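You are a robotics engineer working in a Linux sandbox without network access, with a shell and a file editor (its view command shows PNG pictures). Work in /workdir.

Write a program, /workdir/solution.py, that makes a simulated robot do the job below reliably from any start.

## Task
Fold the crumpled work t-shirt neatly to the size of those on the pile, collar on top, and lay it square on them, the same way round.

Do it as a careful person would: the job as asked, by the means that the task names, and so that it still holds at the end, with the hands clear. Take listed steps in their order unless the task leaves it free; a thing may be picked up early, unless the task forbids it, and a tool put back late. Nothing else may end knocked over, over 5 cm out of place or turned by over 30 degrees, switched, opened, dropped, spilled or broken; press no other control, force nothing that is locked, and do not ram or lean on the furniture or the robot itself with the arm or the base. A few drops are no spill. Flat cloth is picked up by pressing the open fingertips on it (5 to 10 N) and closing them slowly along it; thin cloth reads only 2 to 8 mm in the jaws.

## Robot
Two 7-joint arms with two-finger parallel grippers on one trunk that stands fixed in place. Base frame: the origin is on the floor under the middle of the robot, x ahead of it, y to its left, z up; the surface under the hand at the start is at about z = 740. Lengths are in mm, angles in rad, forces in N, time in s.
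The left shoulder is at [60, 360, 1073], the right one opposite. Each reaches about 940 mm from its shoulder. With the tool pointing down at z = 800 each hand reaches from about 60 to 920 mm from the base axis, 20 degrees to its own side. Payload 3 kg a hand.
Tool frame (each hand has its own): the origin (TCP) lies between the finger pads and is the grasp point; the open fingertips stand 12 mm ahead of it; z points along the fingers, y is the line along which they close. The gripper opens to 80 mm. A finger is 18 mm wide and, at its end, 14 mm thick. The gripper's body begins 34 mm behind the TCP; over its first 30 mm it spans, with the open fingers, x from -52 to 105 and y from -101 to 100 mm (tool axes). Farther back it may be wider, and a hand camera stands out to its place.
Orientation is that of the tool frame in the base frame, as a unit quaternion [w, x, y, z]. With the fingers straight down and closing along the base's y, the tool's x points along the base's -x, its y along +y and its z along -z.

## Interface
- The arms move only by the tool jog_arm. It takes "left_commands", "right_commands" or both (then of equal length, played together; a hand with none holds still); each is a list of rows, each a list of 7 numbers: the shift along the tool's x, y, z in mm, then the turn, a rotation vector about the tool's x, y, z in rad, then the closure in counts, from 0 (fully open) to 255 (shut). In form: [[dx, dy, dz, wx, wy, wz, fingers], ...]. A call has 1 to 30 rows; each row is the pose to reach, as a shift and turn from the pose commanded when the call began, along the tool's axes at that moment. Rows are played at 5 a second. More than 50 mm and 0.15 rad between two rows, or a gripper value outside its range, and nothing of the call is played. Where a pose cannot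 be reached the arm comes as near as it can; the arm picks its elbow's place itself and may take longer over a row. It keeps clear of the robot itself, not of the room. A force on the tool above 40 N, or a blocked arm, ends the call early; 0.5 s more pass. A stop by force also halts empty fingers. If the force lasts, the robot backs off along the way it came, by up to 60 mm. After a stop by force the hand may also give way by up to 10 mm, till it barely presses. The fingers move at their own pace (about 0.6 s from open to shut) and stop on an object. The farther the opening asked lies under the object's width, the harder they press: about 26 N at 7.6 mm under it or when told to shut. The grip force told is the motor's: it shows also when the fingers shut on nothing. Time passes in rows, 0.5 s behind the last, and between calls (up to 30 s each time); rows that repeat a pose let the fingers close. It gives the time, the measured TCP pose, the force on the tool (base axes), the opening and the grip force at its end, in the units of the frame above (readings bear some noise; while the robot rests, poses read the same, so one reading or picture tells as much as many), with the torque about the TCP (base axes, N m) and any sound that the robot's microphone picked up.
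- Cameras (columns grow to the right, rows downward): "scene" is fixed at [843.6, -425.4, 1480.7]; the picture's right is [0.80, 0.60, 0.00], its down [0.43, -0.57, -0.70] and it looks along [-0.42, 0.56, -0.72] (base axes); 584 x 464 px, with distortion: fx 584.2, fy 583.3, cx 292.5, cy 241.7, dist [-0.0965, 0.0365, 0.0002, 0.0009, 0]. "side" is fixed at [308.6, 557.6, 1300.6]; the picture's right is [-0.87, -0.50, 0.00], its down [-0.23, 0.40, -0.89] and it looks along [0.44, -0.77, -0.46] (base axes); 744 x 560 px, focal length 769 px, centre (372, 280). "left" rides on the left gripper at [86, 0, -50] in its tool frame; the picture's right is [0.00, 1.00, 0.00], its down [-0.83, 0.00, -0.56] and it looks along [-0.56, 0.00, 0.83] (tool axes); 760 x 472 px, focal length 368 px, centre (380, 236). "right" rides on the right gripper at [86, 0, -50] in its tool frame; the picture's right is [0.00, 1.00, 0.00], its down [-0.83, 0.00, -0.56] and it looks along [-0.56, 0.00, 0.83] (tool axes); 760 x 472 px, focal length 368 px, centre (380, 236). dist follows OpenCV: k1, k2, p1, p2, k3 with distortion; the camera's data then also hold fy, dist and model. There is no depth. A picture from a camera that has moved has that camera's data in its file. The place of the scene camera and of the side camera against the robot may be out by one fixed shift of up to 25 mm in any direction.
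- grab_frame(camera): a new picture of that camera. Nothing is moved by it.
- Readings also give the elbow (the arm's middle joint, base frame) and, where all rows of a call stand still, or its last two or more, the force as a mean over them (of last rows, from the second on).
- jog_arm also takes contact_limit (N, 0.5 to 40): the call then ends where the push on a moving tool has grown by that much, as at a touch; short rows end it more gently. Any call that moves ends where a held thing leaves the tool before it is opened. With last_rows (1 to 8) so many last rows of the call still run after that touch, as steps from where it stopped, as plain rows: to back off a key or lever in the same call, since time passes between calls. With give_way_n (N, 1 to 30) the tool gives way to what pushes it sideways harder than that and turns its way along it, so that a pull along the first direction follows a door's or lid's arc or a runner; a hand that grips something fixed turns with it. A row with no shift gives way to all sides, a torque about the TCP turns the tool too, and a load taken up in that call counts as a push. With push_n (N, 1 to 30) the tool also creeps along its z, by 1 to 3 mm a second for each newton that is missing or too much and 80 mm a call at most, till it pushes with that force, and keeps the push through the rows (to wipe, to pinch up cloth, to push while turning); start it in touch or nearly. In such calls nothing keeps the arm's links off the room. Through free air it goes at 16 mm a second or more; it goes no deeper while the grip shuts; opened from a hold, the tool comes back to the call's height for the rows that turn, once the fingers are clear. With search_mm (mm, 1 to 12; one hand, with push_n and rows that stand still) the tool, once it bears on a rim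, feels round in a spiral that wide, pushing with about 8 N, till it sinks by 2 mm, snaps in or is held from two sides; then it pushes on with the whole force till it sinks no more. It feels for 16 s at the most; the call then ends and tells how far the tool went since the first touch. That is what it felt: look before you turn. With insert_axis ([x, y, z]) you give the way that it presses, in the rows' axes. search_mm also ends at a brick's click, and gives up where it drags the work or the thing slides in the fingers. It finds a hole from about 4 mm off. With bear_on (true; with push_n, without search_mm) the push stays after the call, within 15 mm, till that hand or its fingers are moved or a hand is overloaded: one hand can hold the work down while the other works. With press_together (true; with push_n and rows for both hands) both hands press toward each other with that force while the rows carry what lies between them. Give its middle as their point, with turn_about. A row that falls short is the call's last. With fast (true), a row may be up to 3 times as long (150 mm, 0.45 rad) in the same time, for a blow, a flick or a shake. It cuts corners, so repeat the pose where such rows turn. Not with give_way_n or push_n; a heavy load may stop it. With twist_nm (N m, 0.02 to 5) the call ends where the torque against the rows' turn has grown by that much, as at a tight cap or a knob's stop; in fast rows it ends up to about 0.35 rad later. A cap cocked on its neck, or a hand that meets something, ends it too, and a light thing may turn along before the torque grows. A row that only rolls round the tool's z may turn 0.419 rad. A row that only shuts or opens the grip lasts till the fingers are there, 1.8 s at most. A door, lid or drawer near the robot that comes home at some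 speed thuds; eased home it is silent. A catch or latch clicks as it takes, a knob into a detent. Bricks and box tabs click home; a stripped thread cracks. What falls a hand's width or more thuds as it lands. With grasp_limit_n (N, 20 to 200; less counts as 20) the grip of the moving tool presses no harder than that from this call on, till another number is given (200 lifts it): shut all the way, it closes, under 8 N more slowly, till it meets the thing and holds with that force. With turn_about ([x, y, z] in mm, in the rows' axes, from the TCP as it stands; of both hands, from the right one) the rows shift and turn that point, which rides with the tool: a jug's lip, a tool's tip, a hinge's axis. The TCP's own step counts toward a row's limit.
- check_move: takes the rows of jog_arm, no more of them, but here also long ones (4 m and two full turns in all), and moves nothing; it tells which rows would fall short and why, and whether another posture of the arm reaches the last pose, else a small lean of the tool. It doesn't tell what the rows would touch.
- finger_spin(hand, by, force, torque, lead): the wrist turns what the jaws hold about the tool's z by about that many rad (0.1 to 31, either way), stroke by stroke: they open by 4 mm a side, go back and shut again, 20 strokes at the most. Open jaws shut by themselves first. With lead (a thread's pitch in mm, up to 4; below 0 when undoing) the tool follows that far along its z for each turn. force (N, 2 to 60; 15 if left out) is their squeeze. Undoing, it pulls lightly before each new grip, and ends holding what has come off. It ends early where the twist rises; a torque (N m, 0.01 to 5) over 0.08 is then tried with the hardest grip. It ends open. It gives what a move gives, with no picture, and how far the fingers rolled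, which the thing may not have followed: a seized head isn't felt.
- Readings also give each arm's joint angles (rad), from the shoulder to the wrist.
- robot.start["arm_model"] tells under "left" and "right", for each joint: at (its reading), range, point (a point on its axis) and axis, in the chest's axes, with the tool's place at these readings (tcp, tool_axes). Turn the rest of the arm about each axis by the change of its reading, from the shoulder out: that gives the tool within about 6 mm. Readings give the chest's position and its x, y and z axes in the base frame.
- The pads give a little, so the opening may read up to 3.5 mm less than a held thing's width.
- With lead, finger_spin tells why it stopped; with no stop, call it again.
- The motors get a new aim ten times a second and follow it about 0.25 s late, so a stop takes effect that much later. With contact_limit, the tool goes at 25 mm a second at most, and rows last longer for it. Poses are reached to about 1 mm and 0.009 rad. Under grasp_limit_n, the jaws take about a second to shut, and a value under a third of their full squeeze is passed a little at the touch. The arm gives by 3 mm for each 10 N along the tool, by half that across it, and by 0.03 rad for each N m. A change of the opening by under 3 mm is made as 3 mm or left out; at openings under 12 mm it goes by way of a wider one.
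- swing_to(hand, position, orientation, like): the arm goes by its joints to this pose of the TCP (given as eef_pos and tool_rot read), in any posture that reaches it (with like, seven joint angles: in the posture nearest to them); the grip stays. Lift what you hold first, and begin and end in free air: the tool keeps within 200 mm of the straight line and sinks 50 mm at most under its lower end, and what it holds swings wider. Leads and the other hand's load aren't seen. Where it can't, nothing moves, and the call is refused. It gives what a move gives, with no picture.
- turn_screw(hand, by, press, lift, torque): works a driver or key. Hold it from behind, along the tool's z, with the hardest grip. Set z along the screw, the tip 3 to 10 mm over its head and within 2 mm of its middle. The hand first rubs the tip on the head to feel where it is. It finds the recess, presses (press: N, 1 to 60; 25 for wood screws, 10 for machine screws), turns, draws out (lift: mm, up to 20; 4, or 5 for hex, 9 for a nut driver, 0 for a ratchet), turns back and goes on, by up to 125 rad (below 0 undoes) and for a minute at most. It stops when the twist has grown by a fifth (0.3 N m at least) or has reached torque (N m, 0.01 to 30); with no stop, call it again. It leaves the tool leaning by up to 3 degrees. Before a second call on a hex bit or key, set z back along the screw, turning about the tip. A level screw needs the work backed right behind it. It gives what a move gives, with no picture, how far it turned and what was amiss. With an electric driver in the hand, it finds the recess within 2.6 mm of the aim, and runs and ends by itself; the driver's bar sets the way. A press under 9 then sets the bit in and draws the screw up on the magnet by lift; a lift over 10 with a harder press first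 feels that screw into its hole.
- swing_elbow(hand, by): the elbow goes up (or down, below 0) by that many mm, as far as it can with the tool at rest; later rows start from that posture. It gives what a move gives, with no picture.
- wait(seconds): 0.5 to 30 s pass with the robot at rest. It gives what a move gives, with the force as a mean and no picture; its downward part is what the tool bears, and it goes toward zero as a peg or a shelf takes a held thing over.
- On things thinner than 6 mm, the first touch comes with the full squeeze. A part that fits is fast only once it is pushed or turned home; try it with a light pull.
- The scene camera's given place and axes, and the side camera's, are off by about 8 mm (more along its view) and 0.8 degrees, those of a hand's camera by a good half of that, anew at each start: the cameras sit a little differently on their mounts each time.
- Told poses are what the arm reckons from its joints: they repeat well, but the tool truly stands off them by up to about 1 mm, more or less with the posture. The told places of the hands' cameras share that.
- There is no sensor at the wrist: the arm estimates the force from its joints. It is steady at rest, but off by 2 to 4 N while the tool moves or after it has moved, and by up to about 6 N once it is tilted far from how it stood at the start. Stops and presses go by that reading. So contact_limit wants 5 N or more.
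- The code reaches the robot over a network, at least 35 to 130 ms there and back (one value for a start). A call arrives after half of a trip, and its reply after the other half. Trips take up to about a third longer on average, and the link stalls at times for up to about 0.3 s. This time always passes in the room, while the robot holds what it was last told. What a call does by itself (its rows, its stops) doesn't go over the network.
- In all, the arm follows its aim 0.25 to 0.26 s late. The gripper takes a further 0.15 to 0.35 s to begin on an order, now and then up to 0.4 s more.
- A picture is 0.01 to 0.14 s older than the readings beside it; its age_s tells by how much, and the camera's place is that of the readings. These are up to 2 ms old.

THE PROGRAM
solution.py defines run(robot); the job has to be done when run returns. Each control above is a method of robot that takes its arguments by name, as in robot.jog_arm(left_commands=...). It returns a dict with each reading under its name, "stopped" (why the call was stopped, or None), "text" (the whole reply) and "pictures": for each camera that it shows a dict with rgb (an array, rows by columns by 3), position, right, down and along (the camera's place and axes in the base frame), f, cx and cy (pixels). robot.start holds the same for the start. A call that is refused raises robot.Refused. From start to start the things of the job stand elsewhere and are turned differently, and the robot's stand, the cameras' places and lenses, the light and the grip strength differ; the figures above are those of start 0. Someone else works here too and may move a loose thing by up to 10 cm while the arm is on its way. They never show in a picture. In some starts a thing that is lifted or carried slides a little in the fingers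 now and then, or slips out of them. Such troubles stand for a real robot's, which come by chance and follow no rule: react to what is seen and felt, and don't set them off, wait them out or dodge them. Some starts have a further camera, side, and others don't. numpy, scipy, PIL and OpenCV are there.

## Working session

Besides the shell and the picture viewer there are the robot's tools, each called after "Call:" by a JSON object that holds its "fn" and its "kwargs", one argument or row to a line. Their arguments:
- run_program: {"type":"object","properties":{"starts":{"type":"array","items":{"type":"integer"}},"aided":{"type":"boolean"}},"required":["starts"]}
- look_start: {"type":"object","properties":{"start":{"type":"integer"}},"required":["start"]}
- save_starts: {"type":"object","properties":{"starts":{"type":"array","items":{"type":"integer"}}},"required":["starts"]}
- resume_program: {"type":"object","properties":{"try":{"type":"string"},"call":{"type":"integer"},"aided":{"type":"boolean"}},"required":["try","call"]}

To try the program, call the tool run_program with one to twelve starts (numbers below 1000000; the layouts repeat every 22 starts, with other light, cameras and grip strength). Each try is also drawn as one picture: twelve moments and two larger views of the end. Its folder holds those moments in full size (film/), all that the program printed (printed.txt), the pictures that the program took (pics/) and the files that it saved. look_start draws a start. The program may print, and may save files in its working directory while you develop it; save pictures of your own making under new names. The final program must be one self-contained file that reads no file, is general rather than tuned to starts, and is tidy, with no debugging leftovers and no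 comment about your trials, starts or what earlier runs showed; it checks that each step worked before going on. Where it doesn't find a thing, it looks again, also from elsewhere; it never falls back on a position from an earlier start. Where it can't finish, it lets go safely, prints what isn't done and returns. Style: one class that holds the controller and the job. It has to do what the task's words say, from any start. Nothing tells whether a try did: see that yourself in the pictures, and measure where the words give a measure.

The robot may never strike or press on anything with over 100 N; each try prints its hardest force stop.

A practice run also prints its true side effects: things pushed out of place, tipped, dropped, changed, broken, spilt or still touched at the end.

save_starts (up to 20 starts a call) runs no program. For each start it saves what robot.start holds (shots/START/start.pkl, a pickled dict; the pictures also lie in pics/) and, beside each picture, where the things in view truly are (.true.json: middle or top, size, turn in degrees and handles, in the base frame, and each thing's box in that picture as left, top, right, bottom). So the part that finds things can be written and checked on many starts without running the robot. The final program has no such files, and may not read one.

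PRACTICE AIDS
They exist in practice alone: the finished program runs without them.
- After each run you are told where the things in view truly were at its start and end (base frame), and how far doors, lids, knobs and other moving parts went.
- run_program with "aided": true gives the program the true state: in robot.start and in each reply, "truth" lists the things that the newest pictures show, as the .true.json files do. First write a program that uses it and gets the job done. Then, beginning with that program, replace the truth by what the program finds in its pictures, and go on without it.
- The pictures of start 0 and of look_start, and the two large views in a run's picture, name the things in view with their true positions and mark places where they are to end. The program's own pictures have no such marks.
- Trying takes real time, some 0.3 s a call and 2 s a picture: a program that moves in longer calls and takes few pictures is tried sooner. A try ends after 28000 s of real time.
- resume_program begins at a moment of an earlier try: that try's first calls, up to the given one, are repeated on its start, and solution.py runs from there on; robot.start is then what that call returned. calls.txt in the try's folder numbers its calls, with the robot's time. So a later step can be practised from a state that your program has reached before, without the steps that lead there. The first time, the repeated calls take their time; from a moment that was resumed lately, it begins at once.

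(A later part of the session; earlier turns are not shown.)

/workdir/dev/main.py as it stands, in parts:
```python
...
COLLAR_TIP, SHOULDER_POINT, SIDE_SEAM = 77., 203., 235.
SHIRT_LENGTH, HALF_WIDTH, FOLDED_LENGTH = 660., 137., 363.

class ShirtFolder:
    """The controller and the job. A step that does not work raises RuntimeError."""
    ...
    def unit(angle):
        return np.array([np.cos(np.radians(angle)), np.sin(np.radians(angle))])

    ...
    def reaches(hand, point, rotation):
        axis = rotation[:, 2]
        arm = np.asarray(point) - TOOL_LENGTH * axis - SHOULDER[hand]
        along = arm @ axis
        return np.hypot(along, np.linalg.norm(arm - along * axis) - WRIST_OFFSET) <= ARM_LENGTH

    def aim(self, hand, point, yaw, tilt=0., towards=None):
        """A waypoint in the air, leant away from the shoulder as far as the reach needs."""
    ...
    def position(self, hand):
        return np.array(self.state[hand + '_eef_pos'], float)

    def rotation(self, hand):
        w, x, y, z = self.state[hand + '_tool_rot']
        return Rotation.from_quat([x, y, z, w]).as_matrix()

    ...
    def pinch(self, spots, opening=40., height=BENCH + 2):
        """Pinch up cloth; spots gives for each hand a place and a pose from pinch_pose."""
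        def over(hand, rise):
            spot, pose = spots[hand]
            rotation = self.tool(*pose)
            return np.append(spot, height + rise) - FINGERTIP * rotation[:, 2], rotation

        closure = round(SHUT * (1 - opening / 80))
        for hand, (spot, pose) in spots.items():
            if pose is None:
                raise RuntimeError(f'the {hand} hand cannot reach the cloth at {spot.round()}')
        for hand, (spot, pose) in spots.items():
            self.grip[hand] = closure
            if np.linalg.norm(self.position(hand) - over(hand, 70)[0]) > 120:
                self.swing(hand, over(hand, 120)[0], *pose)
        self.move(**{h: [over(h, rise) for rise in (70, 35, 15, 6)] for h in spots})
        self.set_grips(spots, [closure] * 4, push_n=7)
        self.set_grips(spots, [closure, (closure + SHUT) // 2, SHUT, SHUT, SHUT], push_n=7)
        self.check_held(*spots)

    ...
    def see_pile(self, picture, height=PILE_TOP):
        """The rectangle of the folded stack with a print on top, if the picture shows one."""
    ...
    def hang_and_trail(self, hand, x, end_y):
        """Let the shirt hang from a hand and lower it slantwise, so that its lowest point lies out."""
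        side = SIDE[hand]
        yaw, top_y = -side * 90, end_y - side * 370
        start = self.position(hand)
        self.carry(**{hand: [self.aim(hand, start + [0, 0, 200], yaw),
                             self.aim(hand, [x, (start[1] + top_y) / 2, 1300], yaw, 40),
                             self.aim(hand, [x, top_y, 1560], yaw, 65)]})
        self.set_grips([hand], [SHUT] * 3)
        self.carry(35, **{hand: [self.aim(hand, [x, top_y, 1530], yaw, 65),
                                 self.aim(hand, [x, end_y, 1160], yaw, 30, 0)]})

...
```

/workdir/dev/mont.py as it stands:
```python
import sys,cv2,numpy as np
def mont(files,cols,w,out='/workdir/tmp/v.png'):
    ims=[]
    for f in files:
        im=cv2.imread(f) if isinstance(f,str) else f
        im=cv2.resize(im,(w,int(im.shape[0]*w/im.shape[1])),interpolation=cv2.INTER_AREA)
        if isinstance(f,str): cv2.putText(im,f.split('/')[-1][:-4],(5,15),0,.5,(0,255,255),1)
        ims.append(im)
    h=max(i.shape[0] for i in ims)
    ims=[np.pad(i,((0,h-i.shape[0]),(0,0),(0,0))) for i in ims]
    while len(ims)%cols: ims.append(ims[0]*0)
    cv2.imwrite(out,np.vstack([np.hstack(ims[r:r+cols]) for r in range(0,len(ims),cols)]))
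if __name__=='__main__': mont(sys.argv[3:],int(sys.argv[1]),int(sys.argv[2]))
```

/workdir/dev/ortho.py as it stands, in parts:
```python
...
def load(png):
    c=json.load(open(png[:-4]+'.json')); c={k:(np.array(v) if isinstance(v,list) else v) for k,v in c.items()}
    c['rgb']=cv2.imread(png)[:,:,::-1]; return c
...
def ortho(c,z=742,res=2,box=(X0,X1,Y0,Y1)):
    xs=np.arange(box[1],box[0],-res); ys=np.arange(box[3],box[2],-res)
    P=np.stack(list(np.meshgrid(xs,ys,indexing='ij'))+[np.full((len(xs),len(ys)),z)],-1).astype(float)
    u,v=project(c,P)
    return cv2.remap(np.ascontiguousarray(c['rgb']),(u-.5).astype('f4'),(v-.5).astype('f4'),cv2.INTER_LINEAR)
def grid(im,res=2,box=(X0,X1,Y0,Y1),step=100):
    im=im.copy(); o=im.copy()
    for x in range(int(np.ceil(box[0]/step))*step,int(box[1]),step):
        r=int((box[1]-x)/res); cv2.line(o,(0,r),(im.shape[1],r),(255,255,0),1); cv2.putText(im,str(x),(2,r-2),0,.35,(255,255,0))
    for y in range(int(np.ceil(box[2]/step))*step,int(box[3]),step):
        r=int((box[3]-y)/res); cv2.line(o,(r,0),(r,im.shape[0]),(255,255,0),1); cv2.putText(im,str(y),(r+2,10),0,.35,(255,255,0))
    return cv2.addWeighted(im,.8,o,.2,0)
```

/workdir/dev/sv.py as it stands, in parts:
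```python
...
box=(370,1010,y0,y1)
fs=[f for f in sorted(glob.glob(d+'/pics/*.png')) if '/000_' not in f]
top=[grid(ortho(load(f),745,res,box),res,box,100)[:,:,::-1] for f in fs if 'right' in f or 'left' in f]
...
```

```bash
        shoulder = self.farthest(beyond, [0, 1])
        sleeve = self.farthest(points[points[:, 1] > collar[1] - 330], [1, .25])
        self.note('marks', collar, shoulder, sleeve, hem, 'area', shirt.sum() * CELL ** 2)
        if not (520 < np.linalg.norm(shoulder - hem) < 660 and shoulder[0] - collar[0] > 90
                and hem[0] - collar[0] > 60):
            raise RuntimeError('the shirt does not lie flat')
        return collar, shoulder, sleeve, hem

    def take_far_side(self, shoulder, hem, yaws):
        """Pinch the far shoulder and hem corner; returns the two spots."""
        spots = {LEFT: shoulder + [-8, -11], RIGHT: hem + [-13, 13]}
        poses = {h: self.pinch_pose(h, spots[h], [SIDE[h] * yaw for yaw in yaws], 5) for h in HANDS}
        self.pinch({h: (spots[h], poses[h]) for h in HANDS})
        return spots, poses

    def turn_face_down(self):
        """Turn the shirt over by its far side until it lies flat with the print underneath."""
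        for turns in range(4):
            shirt, white = self.find_shirt()
            marks = self.landmarks(shirt)
            face_up = white.sum() * CELL ** 2 > 600
            self.note('white', white.sum() * CELL ** 2)
            if turns and not face_up:
                return marks
            spots, poses = self.take_far_side(marks[1], marks[3], [0])
            middle = self.near + HALF_WIDTH
            self.lay_by_side(np.linalg.norm(spots[LEFT] - spots[RIGHT]) + 25, (0, 0),
                             middle if face_up else min(middle, 615))
        raise RuntimeError('the shirt does not come to lie face down')

    def fold_sleeve(self, collar, shoulder, sleeve):
        """Lay the far sleeve in over the back, so that the side fold will close over it."""
        if sleeve[0] - shoulder[0] < 70:
            return
        tip = sleeve + [-22, -4]
        for share in np.arange(0, .61, .05):
            spot = tip + share * (shoulder + [0, -12] - tip)
            pose = self.pinch_pose(LEFT, spot, [0, -180])
            if pose is not None:
                break
        self.pinch({LEFT: (spot, pose)})
        end = np.array([2 * (shoulder[0] + 48) - spot[0], spot[1] - 38])
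        self.carry(30, left=self.arc(spot, end, .4 * (spot[0] - end[0]),
                                     lambda t: self.tool(pose[0], pose[1] - (pose[1] + 20) * t)))
        self.let_go(LEFT)

    def fold_far_side(self, collar, shoulder, hem):
        middle = collar[0] - COLLAR_TIP
        spots, poses = self.take_far_side(shoulder, hem, [0, -180])
        folds = {LEFT: middle + 130 + 22, RIGHT: middle + 108 + 14}
        paths = {}
        for hand in HANDS:
            yaw, tilt, _ = poses[hand]
            start = spots[hand] + [0, SIDE[hand] * 16]
            end = np.array([2 * folds[hand] - start[0], start[1] + SIDE[hand] * 3])
            paths[hand] = [(np.append(start, BENCH + 30), None)] + self.arc(
                start, end, .4 * (start[0] - end[0]), lambda t: self.tool(yaw, tilt - (tilt + 20) * t))
        self.carry(25, **paths)
        self.let_go(*HANDS)

    def sides(self, shirt, low, high):
        """The x of the near and the far side of the folded shirt, between two values of y."""
        band = shirt[:, round((low - MAP_CORNER[1]) / CELL):round((high - MAP_CORNER[1]) / CELL)]
        near, far = np.argmax(band, 0), len(band) - 1 - np.argmax(band[::-1], 0)
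        return MAP_CORNER[0] + CELL * np.array([np.median(near), np.median(far)])

    def fold_hem(self):
        """Bring the hem up to the shoulders."""
        shirt, _ = self.find_shirt(BENCH + 10)
        points = self.outline(shirt)
        top, bottom = points[:, 1].max(), points[:, 1].min()
        self.note('strip', bottom, top, [self.sides(shirt, y - 20, y + 20) for y in np.linspace(bottom + 50, top - 70, 6)])
        if abs(top - bottom - SHIRT_LENGTH) > 70:
            raise RuntimeError('the shirt did not fold into a strip')
        spots = {LEFT: self.inside(shirt, self.farthest(points, [1, -1]), 34),
                 RIGHT: self.inside(shirt, self.farthest(points, [-1, -1]), 34)}
        poses = {LEFT: self.pinch_pose(LEFT, spots[LEFT], [-215]), RIGHT: (45, 10, 45)}
        self.pinch({h: (spots[h], poses[h]) for h in HANDS}, 50., BENCH + 5)
        fold = top - FOLDED_LENGTH + 10
        flap = fold - (spots[LEFT][1] + spots[RIGHT][1]) / 2
        for height in np.arange(50, 300, 10):
            run = np.sqrt(flap ** 2 - max(height - 50, 0) ** 2)
            point = np.array([spots[RIGHT][0], fold + run, BENCH + height])
            if self.reaches(RIGHT, *self.aim(RIGHT, point, 45, 60)):
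                break
        self.note('hem fold', spots, fold, flap, run, height)
        paths = {}
        for hand, yaw in ((LEFT, -215), (RIGHT, 45)):
            x, start = spots[hand]
            reach = fold + run + (fold - flap - start)
            paths[hand] = [self.aim(hand, [x, y, BENCH + z], yaw, 10 * (hand == RIGHT)) for y, z in (
                (start + 10, 60), (start + 90, 110), (fold, max(115, height)),
                (reach - 70, max(100, height)), (reach, height))]
        self.carry(30, **paths)
        self.let_go(*HANDS)

    def measure_package(self):
        shirt, _ = self.find_shirt(BENCH + 15)
        fit = self.rectangle(shirt, 90)
        self.note('package', fit, 'fill', shirt.sum() * CELL ** 2 / (4 * fit[2] * fit[3]))
        return fit

    # ---------------------------------------------------------------- the pile

    def push_plan(self, goal):
        """The stroke that brings the pile nearest to a goal: hand, pose, start and travel."""
        centre, yaw, half_length, half_width = self.pile
        wanted, best = goal - centre, (8., None)
        for turn, depth in ((90, half_width), (-90, half_width), (0, half_length), (180, half_length)):
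            normal, across = self.unit(yaw + turn), self.unit(yaw + turn + 90)
            if wanted @ normal < 10:
                continue
            slant = np.clip(wanted @ across / (wanted @ normal), -.45, .45)
            for share in (1, .7, .4, 0):
                direction = (normal + share * slant * across) / np.hypot(1, share * slant)
                for slack in (0, .5, 1):
                    offset = -depth * share * slant + slack * 25 * np.sign(slant)
                    start = centre - (depth + 10) * normal + offset * across
                    for hand in (RIGHT, LEFT):
                        for tilt in (20, 10, 0, -10):
                            pose = ((yaw + turn + 135) % 360 - 135, tilt, yaw + turn)
                            if turn == 180:
                                pose = (yaw, tilt, yaw + turn)
                            if tilt > 0 and self.loaded is False and turn != 0:
                                continue
                            rotation = self.tool(*pose)
                            lengths = np.arange(-30, min(wanted @ direction, 320) + 1, 5)
                            fine = [self.reaches(hand, np.append(start + s * direction, BENCH + 30), rotation)
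                                    for s in lengths]
                            if not all(fine[:8]):
                                continue
                            travel = lengths[np.argmin(fine + [False]) - 1] * direction
                            gain = (np.linalg.norm(wanted) - np.linalg.norm(wanted - travel)
                                    - 3 * slack - (20 - tilt) * (1. if self.loaded else .1))
                            if gain > best[0]:
                                best = gain, (hand, pose, start, travel, normal)
        return best[1]

    def slide_pile(self, goal, tolerance):
        """Push the pile by its sides, with the open fingertips, until it stands at a goal."""
        height = PILE_TOP + 20 * self.loaded
        for _ in range(7):
            plan = self.push_plan(goal) if np.linalg.norm(goal - self.pile[0]) > tolerance else None
            if plan is None:
                break
            hand, pose, start, travel, normal = plan
            self.note('push', plan)
            rotation = self.tool(*pose)
            self.park(RIGHT if hand == LEFT else LEFT)

            def at(spot, z):
                return np.append(spot, z) - FINGERTIP * rotation[:, 2], rotation

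            self.swing(hand, at(start - 25 * normal, BENCH + 150)[0], *pose)
            self.move(**{hand: [at(start - 25 * normal, BENCH + 60), at(start - 25 * normal, BENCH + 17)]})
            self.move(12, **{hand: [at(start, BENCH + 17), at(start + travel, BENCH + 17)]})
            end = start + travel - 25 * normal
            self.move(exact=False, **{hand: [at(end, BENCH + 17), at(end, BENCH + 150)]})
            self.pile = (self.pile[0] + travel, *self.pile[1:])
            self.find_pile(height)
        return np.linalg.norm(goal - self.pile[0])

    def fetch_pile(self, package):
        """Slide the pile to where both hands reach it, clear of the folded shirt."""
        self.find_pile()
        centre, yaw, half_length, half_width = self.pile
        if self.home is None:
            self.home = centre
        room = half_width + half_length * abs(self.unit(yaw)[1]) + 95
        goal = np.array([min(centre[0], np.clip(self.edge + 190, 640, 690)), package[0][1] - package[2] - room])
        if self.slide_pile(goal, 25) > 60:
            raise RuntimeError('the pile did not slide within reach of both hands')

    def lay_on_pile(self, package):
        """Lift the folded shirt by its bottom fold, turn it and draw it onto the pile, print up."""
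        centre, turned, half_length, _ = package
        half_span, inset = 118., 8 + np.clip(FOLDED_LENGTH - 10 - 2 * half_length, 0, 25)
        middle = centre - (half_length - inset) * self.unit(turned)
        spots = {h: middle + SIDE[h] * half_span * self.unit(turned - 90) for h in HANDS}
        self.pinch({LEFT: (spots[LEFT], (turned - 269, 0, 0)), RIGHT: (spots[RIGHT], (turned - 70, 15, turned - 70))},
                   56., BENCH + 8)

        def both(*points):
            paths = {h: [] for h in HANDS}
            for spot, z, angle, tilt in points:
                for hand, yaw in ((LEFT, angle - 179), (RIGHT, 20 + .78 * angle)):
                    point = np.append(spot + SIDE[hand] * half_span * self.unit(angle), z)
                    paths[hand].append(self.aim(hand, point, yaw, tilt if hand == LEFT else max(tilt, 15)))
            return paths

        goal, yaw = self.pile[:2]
        forward, angle = self.unit(yaw), turned - 90
        high = PILE_TOP + FOLDED_LENGTH + 50
        self.carry(30, **both((middle + 8 * self.unit(turned), BENCH + 60, angle, 0),
                              (middle + 50 * self.unit(turned), BENCH + 160, angle, 0),
                              (middle + 130 * self.unit(turned), BENCH + 310, angle + 10, 0),
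                              (middle + 150 * self.unit(turned), high, angle + 25, 0)))
        far = goal + (FOLDED_LENGTH / 2 + 10) * forward
        self.carry(35, **both((np.array([600, 150]), high, 60, 0), (np.array([650, goal[1]]), high, 90 + yaw, 10),
                              (far, high, 90 + yaw, 35)))
        self.set_grips(HANDS, [SHUT] * 5)
        near = goal - (FOLDED_LENGTH / 2 - 9) * forward
        self.carry(25, **both((far, PILE_TOP + FOLDED_LENGTH - 10, 90 + yaw, 35),
                              (near + 40 * forward, PILE_TOP + 60, 90 + yaw, 0), (near, PILE_TOP + 35, 90 + yaw, 0)))
        self.loaded = True
        self.let_go(*HANDS)

    # ---------------------------------------------------------------- the job

    loaded = False

    def spread(self, end):
        self.untangle(end)
        self.lay_diagonal()
        return self.take_side()

    def fold(self):
        collar, shoulder, sleeve, hem = self.turn_face_down()
        self.fold_sleeve(collar, shoulder, sleeve)
        self.fold_far_side(collar, shoulder, hem)
        self.fold_hem()

    def stack(self):
        package = self.measure_package()
        self.fetch_pile(package)
        self.lay_on_pile(self.measure_package())
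        self.find_pile(PILE_TOP + 20)
        self.slide_pile(self.home, 15)

    def run(self):
        self.survey()
        self.spread(1)
        self.fold()
        self.stack()


def run(robot):
    ShirtFolder(robot).run()
E
cat > dev/hook.py <<'E'


# ---- development harness
import time, traceback
class Dev(ShirtFolder):
    def __init__(s, robot):
        s.f=open('log.txt','w'); s.t0=time.time(); s.calls=0
        super().__init__(robot)
        for h in HANDS:
            if s.width(h)<15: s.grip[h]=255
    def fmt(s,v):
        if isinstance(v,(np.ndarray,list,tuple)): return '['+' '.join(s.fmt(x) for x in v)+']'
        if isinstance(v,dict): return '{'+' '.join(f'{k}:{s.fmt(x)}' for k,x in v.items())+'}'
        if isinstance(v,(float,np.floating)): return f'{v:.0f}' if abs(v)>=20 else f'{v:.2f}'.rstrip('0').rstrip('.')
        return str(v)
    def note(s,*w): print(f"{s.state['clock']:.0f}",*[s.fmt(x) for x in w],file=s.f,flush=True)
    def jog(s,**k):
        import sys
        try: super().jog(**k)
        finally:
            r=s.state; f=sys._getframe(1)
            while f.f_code.co_name in ('move','carry','set_grips'): f=f.f_back
            short=[l[:150] for l in r['text'].splitlines() if 'out of reach' in l or 'short' in l]
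            s.note('  .',f.f_code.co_name,*[f"{h[0]}:{s.fmt(r[h+'_eef_pos'])} F{[round(v) for v in r[h+'_ft_force']]} w{r[h+'_grip_width']}" for h in HANDS],r['stopped'] or '',*short)
    def picture(s,hand):
        r=s.robot.grab_frame(camera=hand); s.calls+=1
        for t in r.get('truth',[]):
            if 'own_corners' in t: s.note('  T',s.calls,t['own_corners'],'neck',t['neck'],'open',t['lies_open'],'top',t['top_z'])
        return r['pictures'][hand]
def run(robot):
    d=Dev(robot)
    try: plan(d); print('ok',round(d.state['clock']),round(time.time()-d.t0))
    except Exception as e:
        traceback.print_exc(file=d.f); print('EXC',round(d.state['clock']),repr(e)[:150])
    d.f.close()
def plan(d): d.run()
E
cat > dev/mk.sh <<'E'
#!/bin/bash
# usage: mk.sh [plan.py]
cd /workdir; cat dev/main.py dev/hook.py $1 > solution.py; python3 -c "import ast;ast.parse(open('solution.py').read())" && echo built
E
cat > dev/t1.py <<'E'
import sys,glob; sys.path.insert(0,'/workdir/dev')
from ortho import load
exec(open('/workdir/dev/main.py').read())
class Rb: start={'left_grip_width':80,'right_grip_width':80}
d=ShirtFolder(Rb()); d.note=lambda *w:print('   ',*w)
np.set_printoptions(precision=1,suppress=True)
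import time
for f in sorted(glob.glob('runs/043*/pics/012_right.png')):
    p=load(f); t=time.time(); fit=d.see_pile(p); d.pile=fit; d.find_pile=lambda:p
    print(f.split('/')[1],fit[0],np.array(fit[1:]),round(time.time()-t,2),end=''); d.survey()
d.pile=(np.array([735,-542.]),11,186,143)
for f in ['035_start1/pics/091','036_start1/pics/112']:
    sh,w=d.see_shirt(load(f'runs/{f}_right.png')); print(w.sum()*4); d.landmarks(sh)
E
python3 dev/t1.py; grep -h -i "pile" runs/043_start*/printed.txt runs/041_start1/printed.txt | cut -c1-400 | tail -3; ls runs/043_start0
```

```text
043_start0 [ 785.6 -497.3] [ -2.5 185.6 144.5] 0.09    edge 538.0 near 495.0 hem -185.32100638064549
043_start10 [ 747. -613.] [  0. 181. 139.] 0.09    edge 482.0 near 487.0 hem -194.93332932884834
043_start12 [ 719. -526.] [  0. 181. 142.] 0.07    edge 484.0 near 489.0 hem -192.55678441224484
043_start14 [ 808.3 -526. ] [ -1.  180.9 140.3] 0.08    edge 538.0 near 495.0 hem -185.32100638064549
043_start15 [ 786.4 -417.2] [  7.5 182.6 143.4] 0.07    edge 484.0 near 489.0 hem -179.98207803563076
043_start16 [ 705.4 -456.3] [ -4.5 178.5 141.8] 0.07    edge 430.0 near 440.0 hem -200.0
043_start19 [ 701.  -434.5] [  9.  180.8 142.8] 0.08    edge 388.0 near 440.0 hem -193.4911099410843
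043_start2 [ 715. -446.] [  0. 181. 144.] 0.08    edge 478.0 near 483.0 hem -199.6347022835521
043_start21 [ 765. -452.] [  0. 181. 142.] 0.08    edge 478.0 near 483.0 hem -199.6347022835521
043_start4 [ 699. -384.] [  0. 179. 142.] 0.07    edge 484.0 near 489.0 hem -171.99999999999997
043_start6 [ 811. -454.] [  0. 187. 146.] 0.07    edge 582.0 near 532.0 hem -136.78566807024538
5916
    marks [670. 390.] [794. 330.] [952. 204.] [ 848. -264.] area 261352.0
0
    marks [644. 398.] [772. 344.] [928. 232.] [ 802. -276.] area 263416.0
calls.txt
film
film.png
pics
printed.txt
solution.py
```

```bash
cd /workdir; cat > dev/t2.py <<'E'
import sys,glob; sys.path.insert(0,'/workdir/dev')
from ortho import load,ortho
from mont import mont
exec(open('/workdir/dev/main.py').read())
class Rb: start={'left_grip_width':80,'right_grip_width':80}
d=ShirtFolder(Rb()); ims=[]
for f in sorted(glob.glob('runs/043*/pics/012_right.png'))[:10]:
    p=load(f); c,yaw,a,b=d.see_pile(p)
    box=(c[0]-215,c[0]+215,c[1]-190,c[1]+190); im=ortho(p,779,1.2,box)[:,:,::-1].copy()
    P=[c+i*a*d.unit(yaw)+j*b*d.unit(yaw+90) for i,j in ((1,1),(1,-1),(-1,-1),(-1,1))]
    cv2.polylines(im,[np.array([[(box[3]-q[1])/1.2,(box[1]-q[0])/1.2] for q in P]).round().astype(int)],True,(0,255,255),1)
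    cv2.putText(im,f.split('/')[1][4:]+f' {yaw:.1f} {2*a:.0f}x{2*b:.0f}',(5,12),0,.45,(255,255,255)); ims.append(im)
mont(ims,5,ims[0].shape[1])
E
python3 dev/t2.py
```

```text
(no output)
```

View /workdir/tmp/v.png

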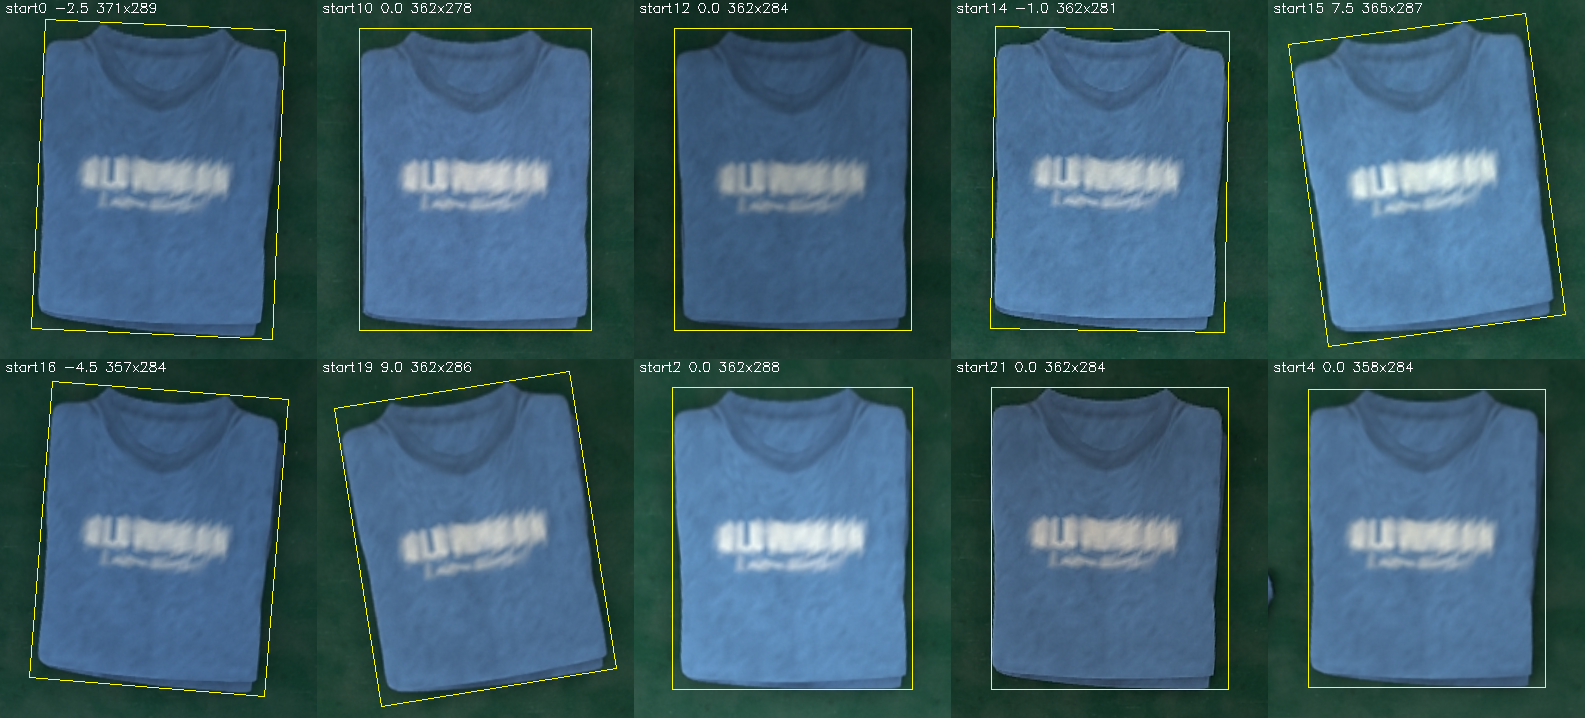

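```bash
cd /workdir; sed -i 's/SHIRT_LENGTH, HALF_WIDTH, FOLDED_LENGTH = 660., 137., 363./SHIRT_LENGTH, HALF_WIDTH, FOLDED_LENGTH = 660., 137., 359./' dev/main.py
cat > dev/mock.py <<'E'
import sys,glob,os,pickle; sys.path.insert(0,'/workdir/dev')
import numpy as np
from ortho import load
from scipy.spatial.transform import Rotation as Ro
src=open('/workdir/solution.py').read(); G={}; exec(src,G); SF=G['ShirtFolder']
def shifted(f,dx=0,dy=0,mirror=None):
    p=load('/workdir/'+f); p['position']=p['position']+[dx,dy,0]
    if mirror:
        M=np.array([-1,1,1.]); p['position']=p['position']*M+[mirror,0,0]
        for k in ('right','down','along'): p[k]=p[k]*M
    return p
class Mock:
    class Refused(Exception): pass
    def __init__(s,dx):
        s.start=pickle.load(open('/workdir/shots/1/start.pkl','rb')); s.r=dict(s.start); s.n={}; s.dx=dx; s.r['text']=''; s.r['stopped']=None
    def set(s,h,p,R):
        x,y,z,w=Ro.from_matrix(R).as_quat(); s.r[h+'_eef_pos']=list(p); s.r[h+'_tool_rot']=[w,x,y,z]
    def jog_arm(s,**k):
        s.r=dict(s.r); s.r['text']=''
        for h in ('left','right'):
            if h+'_commands' in k:
                w,x,y,z=s.r[h+'_tool_rot']; R=Ro.from_quat([x,y,z,w]).as_matrix(); p=np.array(s.r[h+'_eef_pos'])
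                rows=np.array(k[h+'_commands']); import json; json.dumps(k); bad=0
                for r in rows:
                    q,Q=p+R@r[:3],R@Ro.from_rotvec(r[3:6]).as_matrix()
                    G['ARM_LENGTH']+=7; bad+=not SF.reaches(h,q,Q); G['ARM_LENGTH']-=7
                if bad: s.r['text']+=f'{h} short in {bad} rows\n'
                s.set(h,q,Q); s.r[h+'_grip_width']=round(max(3,80*(1-r[6]/255)))
        s.r['clock']+=len(rows)*.2+.6
        return s.r
    def swing_to(s,hand,position,orientation,like):
        s.r=dict(s.r); s.r[hand+'_eef_pos']=position; s.r[hand+'_tool_rot']=orientation; s.r['clock']+=2.5; return s.r
    def grab_frame(s,camera):
        f=sys._getframe(1); names=[]
        while f: names.append(f.f_code.co_name); f=f.f_back
        D=s.dx
        for key,make in [('slide_pile',None),('find_pile',None),('take_tail',lambda n:shifted('runs/009_start1/pics/019_right.png',D) if camera=='right' else shifted('runs/010_start1/pics/035_left.png',D,60)),
            ('untangle',lambda n:shifted('shots/1/pics/000_left.png',D)),('take_side',lambda n:shifted('runs/011_start1/pics/049_right.png',0,70,1330+min(D,40))),
            ('turn_face_down',lambda n:shifted('runs/035_start1/pics/091_right.png',min(D,20),70) if n==0 else shifted('runs/036_start1/pics/112_right.png',D+10,80)),
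            ('fold_hem',lambda n:shifted('runs/042_start1/pics/134_right.png',D+10,90)),('measure_package',lambda n:shifted('runs/038_start1/pics/143_right.png',D+10,160))]:
            if key in names:
                n=s.n.get(key,0); s.n[key]=n+1
                if make is None:
                    p=shifted('runs/043_start14/pics/012_right.png'); d=sys._getframe(1).f_locals['s']
                    if d.pile is not None: p['position']=p['position']+np.append(d.pile[0]-[808,-526],0)
                else: p=make(n)
                return {'pictures':{camera:p}}
os.chdir('/workdir/tmp'); G['run'](Mock(float(sys.argv[1])))
E
dev/mk.sh; python3 dev/mock.py 0; grep -v '^[0-9]*   \. ' tmp/log.txt | cut -c1-200; grep short tmp/log.txt | cut -c1-200;  python3 dev/mock.py 92; grep -v '^[0-9]*   \. ' tmp/log.txt | tail -12| cut -c1-200; grep short tmp/log.txt | cut -c1-200
```

```text
built
ok 275 2
5 pile [[808 -526] -1 181 140]
5 edge 538 near 495 hem -185
10 heap [606 272]
29 tail right [508 80] [512 97]
53 tail left [612 168] [606 152]
77 diagonal 68292 [227 347] 358
77 shoulder [728 352]
107 marks [670 460] [794 400] [952 274] [848 -194] area 261344
107 white 5916
141 marks [654 478] [782 424] [938 312] [812 -196] area 263404
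141 white 0
175 strip -190 482 [[450 698] [444 710] [438 718] [438 722] [440 718] [444 697]]
184 hem fold {left:[675 -174] right:[464 -157]} 133 299 298 70
198 package [[748 -372] 98 127 185] fill 0.48
203 pile [[809 -526] -1 180 140]
203 push [right [-91 0 -91] [831 -376] [-75 -223] [-0.02 -1]]
216 pile [[735 -749] -1.5 180 141]
221 package [[756 -398] 98 154 190] fill 0.91
264 pile [[725 -746] -1.5 175 136]
264 push [right [-1.5 20 -1.5] [538 -820] [148 62] [1 -0.03]]
275 pile [[861 -682] -1 174 136]
46   . hang_and_trail l:[400 540 1150] F[0, 0, 0] w80 r:[648 185 1560] F[0, 0, 0] w3  right short in 1 rows
47   . hang_and_trail l:[400 540 1150] F[0, 0, 0] w80 r:[648 185 1560] F[0, 0, 0] w3  right short in 3 rows
228   . pinch l:[891 -500 766] F[0, 0, 0] w56 r:[654 -536 766] F[0, 0, 0] w56  left short in 5 rows
229   . pinch l:[891 -500 766] F[0, 0, 0] w56 r:[654 -536 766] F[0, 0, 0] w56  left short in 4 rows
231   . pinch l:[891 -500 766] F[0, 0, 0] w3 r:[654 -536 766] F[0, 0, 0] w3  left short in 5 rows
237   . lay_on_pile l:[850 -304 1188] F[0, 0, 0] w3 r:[653 -434 1188] F[0, 0, 0] w3  left short in 28 rows
243   . lay_on_pile l:[656 -173 1188] F[0, 0, 0] w3 r:[592 -393 1188] F[0, 0, 0] w3  left short in 3 rows
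249   . lay_on_pile l:[928 -636 1188] F[0, 0, 0] w3 r:[922 -872 1188] F[0, 0, 0] w3  left short in 20 rows right short in 4 rows
250   . lay_on_pile l:[928 -636 1188] F[0, 0, 0] w3 r:[922 -872 1188] F[0, 0, 0] w3  left short in 5 rows right short in 5 rows
256   . lay_on_pile l:[568 -626 814] F[0, 0, 0] w3 r:[562 -862 814] F[0, 0, 0] w3  left short in 23 rows right short in 7 rows
257   . let_go l:[568 -626 814] F[0, 0, 0] w35 r:[562 -862 814] F[0, 0, 0] w35  left short in 3 rows
258   . let_go l:[568 -626 904] F[0, 0, 0] w35 r:[562 -862 904] F[0, 0, 0] w35  left short in 2 rows
259   . let_go l:[568 -626 904] F[0, 0, 0] w80 r:[562 -862 904] F[0, 0, 0] w80  left short in 1 rows
EXC 177 RuntimeError('the left hand cannot reach the cloth at [ 767. -174.]')
107 white 5916
141 marks [746 478] [874 424] [1030 312] [904 -196] area 263368
141 white 0
177 strip -190 482 [[542 790] [536 802] [530 810] [530 814] [532 810] [536 789]]
Traceback (most recent call last):
  File "<string>", line 739, in run
  File "<string>", line 743, in plan
  File "<string>", line 702, in run
  File "<string>", line 690, in fold
  File "<string>", line 547, in fold_hem
  File "<string>", line 173, in pinch
RuntimeError: the left hand cannot reach the cloth at [ 767. -174.]
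46   . hang_and_trail l:[400 540 1150] F[0, 0, 0] w80 r:[648 185 1560] F[0, 0, 0] w3  right short in 1 rows
47   . hang_and_trail l:[400 540 1150] F[0, 0, 0] w80 r:[648 185 1560] F[0, 0, 0] w3  right short in 3 rows
150   . fold_sleeve l:[910 327 769] F[0, 0, 0] w3 r:[400 -540 1150] F[0, 0, 0] w80  left short in 9 rows
151   . let_go l:[910 327 769] F[0, 0, 0] w35 r:[400 -540 1150] F[0, 0, 0] w80  left short in 3 rows
152   . let_go l:[910 327 859] F[0, 0, 0] w35 r:[400 -540 1150] F[0, 0, 0] w80  left short in 2 rows
153   . let_go l:[910 327 859] F[0, 0, 0] w80 r:[400 -540 1150] F[0, 0, 0] w80  left short in 1 rows
162   . pinch l:[864 413 760] F[0, 0, 0] w40 r:[886 -183 759] F[0, 0, 0] w40  left short in 19 rows
```

```bash
cd /workdir; python3 - <<'E'
s=open('dev/main.py').read()
s=s.replace("""        end = np.array([2 * (shoulder[0] + 48) - spot[0], spot[1] - 38])""","""        end = np.array([shoulder[0] - 30, spot[1] - 38])""")
s=s.replace("""            if np.linalg.norm(self.position(hand) - over(hand, 70)[0]) > 120:
""","""            point, rotation = over(hand, 70)
            if (np.linalg.norm(self.position(hand) - point) > 200
                    or Rotation.from_matrix(self.rotation(hand).T @ rotation).magnitude() > .8):
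""")
s=s.replace("self.aim(hand, [x, top_y, 1560], yaw, 65)]})","self.aim(hand, [x, top_y, 1545], yaw, 65)]})")
open('dev/main.py','w').write(s)
E
dev/mk.sh
```

```text
built
```

Call:
{"fn": "run_program", "kwargs": {
  "starts": [0,1,2,3,4,5,6,7,8,9,10,11],
  "aided": true
}}

```text
start 0: the program ran to its end; ended at 131 s after 54 calls; force stops 0; side effects: none; picture: runs/044_start0/film.png
truly, at the start (base frame, mm): blue work t-shirt middle [704.0, 23.0, 752.0], its own corners (two of the hem, then the upper outer ends) [[614.0, -223.0, 741.0], [780.0, -123.0, 742.0], [794.0, 165.0, 744.0], [648.0, -180.0, 741.0]], the middle of its top edge [828.0, 139.0, 742.0], 33% lying open; folded work t-shirt middle [790.0, -491.0, 769.0], turned -93.0 degrees
truly, at the end (base frame, mm): blue work t-shirt middle [645.0, 185.0, 751.0], its own corners (two of the hem, then the upper outer ends) [[613.0, -171.0, 742.0], [815.0, -126.0, 752.0], [854.0, 362.0, 741.0], [606.0, 304.0, 751.0]], the middle of its top edge [576.0, 435.0, 744.0], 54% lying open
EXC 130 RuntimeError('the shirt does not lie flat')

start 1: the program ran to its end; ended at 118 s after 52 calls; force stops 0; side effects: none; picture: runs/044_start1/film.png
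truly, at the start (base frame, mm): blue work t-shirt middle [597.0, -1.0, 752.0], its own corners (two of the hem, then the upper outer ends) [[538.0, -256.0, 741.0], [691.0, -136.0, 742.0], [669.0, 151.0, 744.0], [567.0, -210.0, 741.0]], the middle of its top edge [706.0, 130.0, 742.0], 33% lying open
truly, at the end (base frame, mm): blue work t-shirt middle [592.0, 138.0, 747.0], its own corners (two of the hem, then the upper outer ends) [[525.0, -194.0, 748.0], [663.0, -239.0, 742.0], [920.0, 245.0, 746.0], [503.0, 343.0, 745.0]], the middle of its top edge [599.0, 439.0, 742.0], 69% lying open
EXC 118 RuntimeError('the shirt does not lie flat')

start 2: the program ran to its end; ended at 93 s after 38 calls; force stops 0; side effects: work tee is still touched; picture: runs/044_start2/film.png
truly, at the start (base frame, mm): blue work t-shirt middle [705.0, 102.0, 752.0], its own corners (two of the hem, then the upper outer ends) [[606.0, -140.0, 741.0], [776.0, -46.0, 742.0], [801.0, 241.0, 744.0], [642.0, -99.0, 741.0]], the middle of its top edge [834.0, 214.0, 742.0], 33% lying open; folded work t-shirt middle [728.0, -442.0, 769.0], turned -90.0 degrees; folded work t-shirt middle [734.0, -450.0, 749.0], turned -92.0 degrees
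truly, at the end (base frame, mm): blue work t-shirt middle [667.0, 121.0, 748.0], its own corners (two of the hem, then the upper outer ends) [[561.0, -228.0, 747.0], [768.0, -4.0, 741.0], [496.0, 490.0, 751.0], [908.0, -18.0, 741.0]], the middle of its top edge [835.0, 327.0, 744.0], 60% lying open; folded work t-shirt middle [728.0, -442.0, 769.0], turned -90.0 degrees; folded work t-shirt middle [734.0, -450.0, 749.0], turned -92.0 degrees
EXC 93 RuntimeError('the left hand cannot reach the cloth at [924. 201.]')

start 3: the program ran to its end; ended at 153 s after 58 calls; force stops 0; side effects: work tee is still touched; picture: runs/044_start3/film.png
truly, at the start (base frame, mm): blue work t-shirt middle [671.0, 53.0, 752.0], its own corners (two of the hem, then the upper outer ends) [[589.0, -196.0, 741.0], [753.0, -90.0, 742.0], [756.0, 198.0, 744.0], [623.0, -152.0, 741.0]], the middle of its top edge [791.0, 174.0, 742.0], 33% lying open; folded work t-shirt middle [754.0, -516.0, 769.0], turned -89.0 degrees; folded work t-shirt middle [760.0, -523.0, 749.0], turned -91.0 degrees
truly, at the end (base frame, mm): blue work t-shirt middle [630.0, 154.0, 750.0], its own corners (two of the hem, then the upper outer ends) [[589.0, -188.0, 749.0], [766.0, -203.0, 741.0], [921.0, 327.0, 760.0], [617.0, 290.0, 751.0]], the middle of its top edge [578.0, 442.0, 742.0], 61% lying open; spacer sleeve middle [771.0, 684.0, 765.0], turned -90.0 degrees; spacer sleeve middle [711.0, 684.0, 765.0], turned -90.0 degrees; folded work t-shirt middle [754.0, -516.0, 769.0], turned -89.0 degrees; folded work t-shirt middle [760.0, -523.0, 749.0], turned -91.0 degrees; lens tray middle [785.0, 760.0, 746.0], turned -90.0 degrees
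EXC 153 RuntimeError('the right hand holds no cloth')

start 4: the program ran to its end; ended at 114 s after 52 calls; force stops 0; side effects: none; picture: runs/044_start4/film.png
truly, at the start (base frame, mm): blue work t-shirt middle [663.0, 115.0, 752.0], its own corners (two of the hem, then the upper outer ends) [[605.0, -141.0, 741.0], [758.0, -20.0, 742.0], [735.0, 267.0, 744.0], [634.0, -94.0, 741.0]], the middle of its top edge [771.0, 246.0, 742.0], 33% lying open; folded work t-shirt middle [713.0, -377.0, 769.0], turned -91.0 degrees; folded work t-shirt middle [719.0, -386.0, 749.0], turned -93.0 degrees
truly, at the end (base frame, mm): blue work t-shirt middle [619.0, 158.0, 751.0], its own corners (two of the hem, then the upper outer ends) [[577.0, -173.0, 749.0], [632.0, -186.0, 743.0], [923.0, 224.0, 759.0], [565.0, 349.0, 749.0]], the middle of its top edge [638.0, 454.0, 742.0], 56% lying open
EXC 114 RuntimeError('the shirt does not lie flat')

start 5: the program ran to its end; ended at 119 s after 52 calls; force stops 0; side effects: none; picture: runs/044_start5/film.png
truly, at the start (base frame, mm): blue work t-shirt middle [617.0, -25.0, 752.0], its own corners (two of the hem, then the upper outer ends) [[619.0, -287.0, 741.0], [740.0, -135.0, 742.0], [652.0, 139.0, 744.0], [637.0, -235.0, 741.0]], the middle of its top edge [693.0, 127.0, 742.0], 33% lying open; folded work t-shirt middle [672.0, -542.0, 769.0], turned -88.0 degrees; folded work t-shirt middle [677.0, -548.0, 749.0], turned -90.0 degrees
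truly, at the end (base frame, mm): blue work t-shirt middle [487.0, 199.0, 757.0], its own corners (two of the hem, then the upper outer ends) [[447.0, -181.0, 742.0], [579.0, 1.0, 745.0], [445.0, 477.0, 759.0], [501.0, 374.0, 758.0]], the middle of its top edge [595.0, 431.0, 746.0], 29% lying open
EXC 119 RuntimeError('the shirt shows no shoulder')

start 6: the program ran to its end; ended at 50 s after 23 calls; force stops 0; side effects: work tee is still touched; picture: runs/044_start6/film.png
truly, at the start (base frame, mm): blue work t-shirt middle [764.0, 100.0, 752.0], its own corners (two of the hem, then the upper outer ends) [[731.0, -160.0, 741.0], [871.0, -25.0, 742.0], [820.0, 258.0, 744.0], [756.0, -111.0, 741.0]], the middle of its top edge [858.0, 241.0, 742.0], 33% lying open; folded work t-shirt middle [816.0, -445.0, 769.0], turned -89.0 degrees; folded work t-shirt middle [822.0, -453.0, 749.0], turned -91.0 degrees
truly, at the end (base frame, mm): blue work t-shirt middle [713.0, 251.0, 1002.0], its own corners (two of the hem, then the upper outer ends) [[701.0, 193.0, 1398.0], [680.0, 149.0, 1032.0], [771.0, 268.0, 741.0], [710.0, 166.0, 882.0]], the middle of its top edge [682.0, 288.0, 749.0], 9% lying open
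EXC 50 RuntimeError('the right hand did not reach [ 692.  233. 1545.]')

start 7: the program ran to its end; ended at 137 s after 62 calls; force stops 2, the hardest at 40 N; side effects: work tee is still touched; picture: runs/044_start7/film.png
truly, at the start (base frame, mm): blue work t-shirt middle [627.0, 26.0, 752.0], its own corners (two of the hem, then the upper outer ends) [[494.0, -199.0, 741.0], [676.0, -131.0, 742.0], [742.0, 149.0, 744.0], [536.0, -163.0, 741.0]], the middle of its top edge [771.0, 118.0, 742.0], 33% lying open; folded work t-shirt middle [610.0, -510.0, 769.0], turned -95.0 degrees; folded work t-shirt middle [615.0, -525.0, 749.0], turned -97.0 degrees
truly, at the end (base frame, mm): blue work t-shirt middle [628.0, 178.0, 812.0], its own corners (two of the hem, then the upper outer ends) [[520.0, -190.0, 991.0], [786.0, 22.0, 742.0], [473.0, 488.0, 755.0], [790.0, 245.0, 835.0]], the middle of its top edge [759.0, 362.0, 764.0], 40% lying open; folded work t-shirt middle [610.0, -510.0, 769.0], turned -95.0 degrees; folded work t-shirt middle [615.0, -525.0, 749.0], turned -97.0 degrees
EXC 137 RuntimeError('a move was refused: row 1 steps farther than a row can; nothing moved')

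start 8: the program ran to its end; ended at 109 s after 43 calls; force stops 0; side effects: work tee is still touched; picture: runs/044_start8/film.png
truly, at the start (base frame, mm): blue work t-shirt middle [716.0, 44.0, 752.0], its own corners (two of the hem, then the upper outer ends) [[660.0, -212.0, 741.0], [812.0, -90.0, 742.0], [786.0, 197.0, 744.0], [689.0, -165.0, 741.0]], the middle of its top edge [823.0, 176.0, 742.0], 33% lying open; folded work t-shirt middle [759.0, -448.0, 769.0], turned -100.0 degrees; folded work t-shirt middle [762.0, -457.0, 749.0], turned -102.0 degrees
truly, at the end (base frame, mm): blue work t-shirt middle [671.0, 166.0, 748.0], its own corners (two of the hem, then the upper outer ends) [[522.0, -215.0, 748.0], [868.0, 76.0, 751.0], [540.0, 516.0, 743.0], [917.0, 48.0, 743.0]], the middle of its top edge [781.0, 374.0, 744.0], 53% lying open; folded work t-shirt middle [762.0, -457.0, 749.0], turned -102.0 degrees; folded work t-shirt middle [759.0, -448.0, 769.0], turned -100.0 degrees
EXC 109 RuntimeError('the left hand holds no cloth')

start 9: the program ran to its end; ended at 128 s after 52 calls; force stops 0; side effects: none; picture: runs/044_start9/film.png
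truly, at the start (base frame, mm): blue work t-shirt middle [555.0, 139.0, 752.0], its own corners (two of the hem, then the upper outer ends) [[475.0, -110.0, 741.0], [637.0, -3.0, 742.0], [639.0, 285.0, 744.0], [508.0, -66.0, 741.0]], the middle of its top edge [674.0, 261.0, 742.0], 33% lying open; folded work t-shirt middle [684.0, -398.0, 769.0], turned -96.0 degrees; folded work t-shirt middle [687.0, -412.0, 749.0], turned -99.0 degrees
truly, at the end (base frame, mm): blue work t-shirt middle [557.0, 153.0, 749.0], its own corners (two of the hem, then the upper outer ends) [[569.0, -238.0, 753.0], [533.0, -150.0, 759.0], [497.0, 381.0, 746.0], [883.0, 212.0, 752.0]], the middle of its top edge [587.0, 445.0, 742.0], 59% lying open
EXC 128 RuntimeError('the shirt does not lie flat')

start 10: the program ran to its end; ended at 199 s after 81 calls; force stops 1, the hardest at 40 N; side effects: work tee is still touched; picture: runs/044_start10/film.png
truly, at the start (base frame, mm): blue work t-shirt middle [702.0, -96.0, 752.0], its own corners (two of the hem, then the upper outer ends) [[687.0, -358.0, 741.0], [818.0, -214.0, 742.0], [748.0, 66.0, 744.0], [708.0, -307.0, 741.0]], the middle of its top edge [788.0, 51.0, 742.0], 33% lying open
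truly, at the end (base frame, mm): blue work t-shirt middle [635.0, 178.0, 748.0], its own corners (two of the hem, then the upper outer ends) [[837.0, -167.0, 741.0], [590.0, -171.0, 747.0], [540.0, 373.0, 745.0], [751.0, 277.0, 764.0]], the middle of its top edge [606.0, 478.0, 742.0], 64% lying open; spacer sleeve middle [771.0, 584.0, 765.0], turned -90.0 degrees; spacer sleeve middle [711.0, 584.0, 765.0], turned -90.0 degrees; lens tray middle [785.0, 660.0, 746.0], turned -90.0 degrees
EXC 199 RuntimeError('a move was stopped: stopped in row 3 (left hand): the force on the tool passed its limit at 40 N (the readings are from after the stop);

start 11: the program ran to its end; ended at 131 s after 53 calls; force stops 0; side effects: none; picture: runs/044_start11/film.png
truly, at the start (base frame, mm): blue work t-shirt middle [547.0, 147.0, 752.0], its own corners (two of the hem, then the upper outer ends) [[509.0, -112.0, 741.0], [652.0, 20.0, 742.0], [606.0, 304.0, 744.0], [534.0, -63.0, 741.0]], the middle of its top edge [645.0, 286.0, 742.0], 33% lying open; folded work t-shirt middle [683.0, -390.0, 769.0], turned -95.0 degrees; folded work t-shirt middle [687.0, -405.0, 749.0], turned -98.0 degrees
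truly, at the end (base frame, mm): blue work t-shirt middle [569.0, 232.0, 752.0], its own corners (two of the hem, then the upper outer ends) [[546.0, -137.0, 746.0], [482.0, 214.0, 785.0], [875.0, 326.0, 741.0], [505.0, 365.0, 745.0]], the middle of its top edge [571.0, 456.0, 744.0], 46% lying open
EXC 131 RuntimeError('the shirt does not lie flat')
```

```bash
cd /workdir; cat > dev/rv.py <<'E'
"""rv.py RUN starts(comma or all) picks(comma of indices, may be negative) [cols res x0 x1 y0 y1 z]"""
import sys,glob; sys.path.insert(0,'/workdir/dev')
from ortho import *
from mont import mont
a=sys.argv; dirs=sorted(glob.glob(f'/workdir/runs/{a[1]}_start*'),key=lambda d:int(d.split('start')[-1]))
if a[2]!='all': dirs=[f'/workdir/runs/{a[1]}_start{n}' for n in a[2].split(',')]
cols=int(a[4]) if len(a)>4 else 4; res=float(a[5]) if len(a)>5 else 2.3
box=tuple(map(float,a[6:10])) if len(a)>9 else (380,1020,-320,580); z=float(a[10]) if len(a)>10 else 745
ims=[]
for d in dirs:
    fs=[f for f in sorted(glob.glob(d+'/pics/*.png')) if '/000_' not in f]
    for k in (range(len(fs)) if a[3]=='all' else map(int,a[3].split(','))):
        if -len(fs)<=k<len(fs):
            im=grid(ortho(load(fs[k]),z,res,box),res,box,100)[:,:,::-1].copy()
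            im=cv2.convertScaleAbs(im,alpha=1.25)
            cv2.putText(im,d.split('start')[-1]+': #'+str(k%len(fs))+' '+fs[k].split('/')[-1][:-4],(30,26),0,.5,(255,255,255),1); ims.append(im)
mont(ims,cols,ims[0].shape[1]); print(len(ims),'views')
E
ls runs/044_start0; grep -v '^[0-9]*   [.T] ' runs/044_start0/log.txt | head -12; python3 dev/rv.py 044 all 2,3 6 2.2 430 850 -100 450
```

```text
calls.txt
film
film.png
log.txt
pics
printed.txt
solution.py
5 pile [[783 -498] -2 185 144]
5 edge 536 near 495 hem -185
10 heap [736 290]
32 tail right [636 108] [632 125]
60 tail left [722 250] [711 236]
85 diagonal 122368 [270 386] 420
85 shoulder [906 236]
130 marks [806 430] [898 330] [902 322] [820 -140] area 195704
Traceback (most recent call last):
  File "solution.py", line 741, in run
    try: plan(d); print('ok',round(d.state['clock']),round(time.time()-d.t0))
         ~~~~^^^
23 views
```

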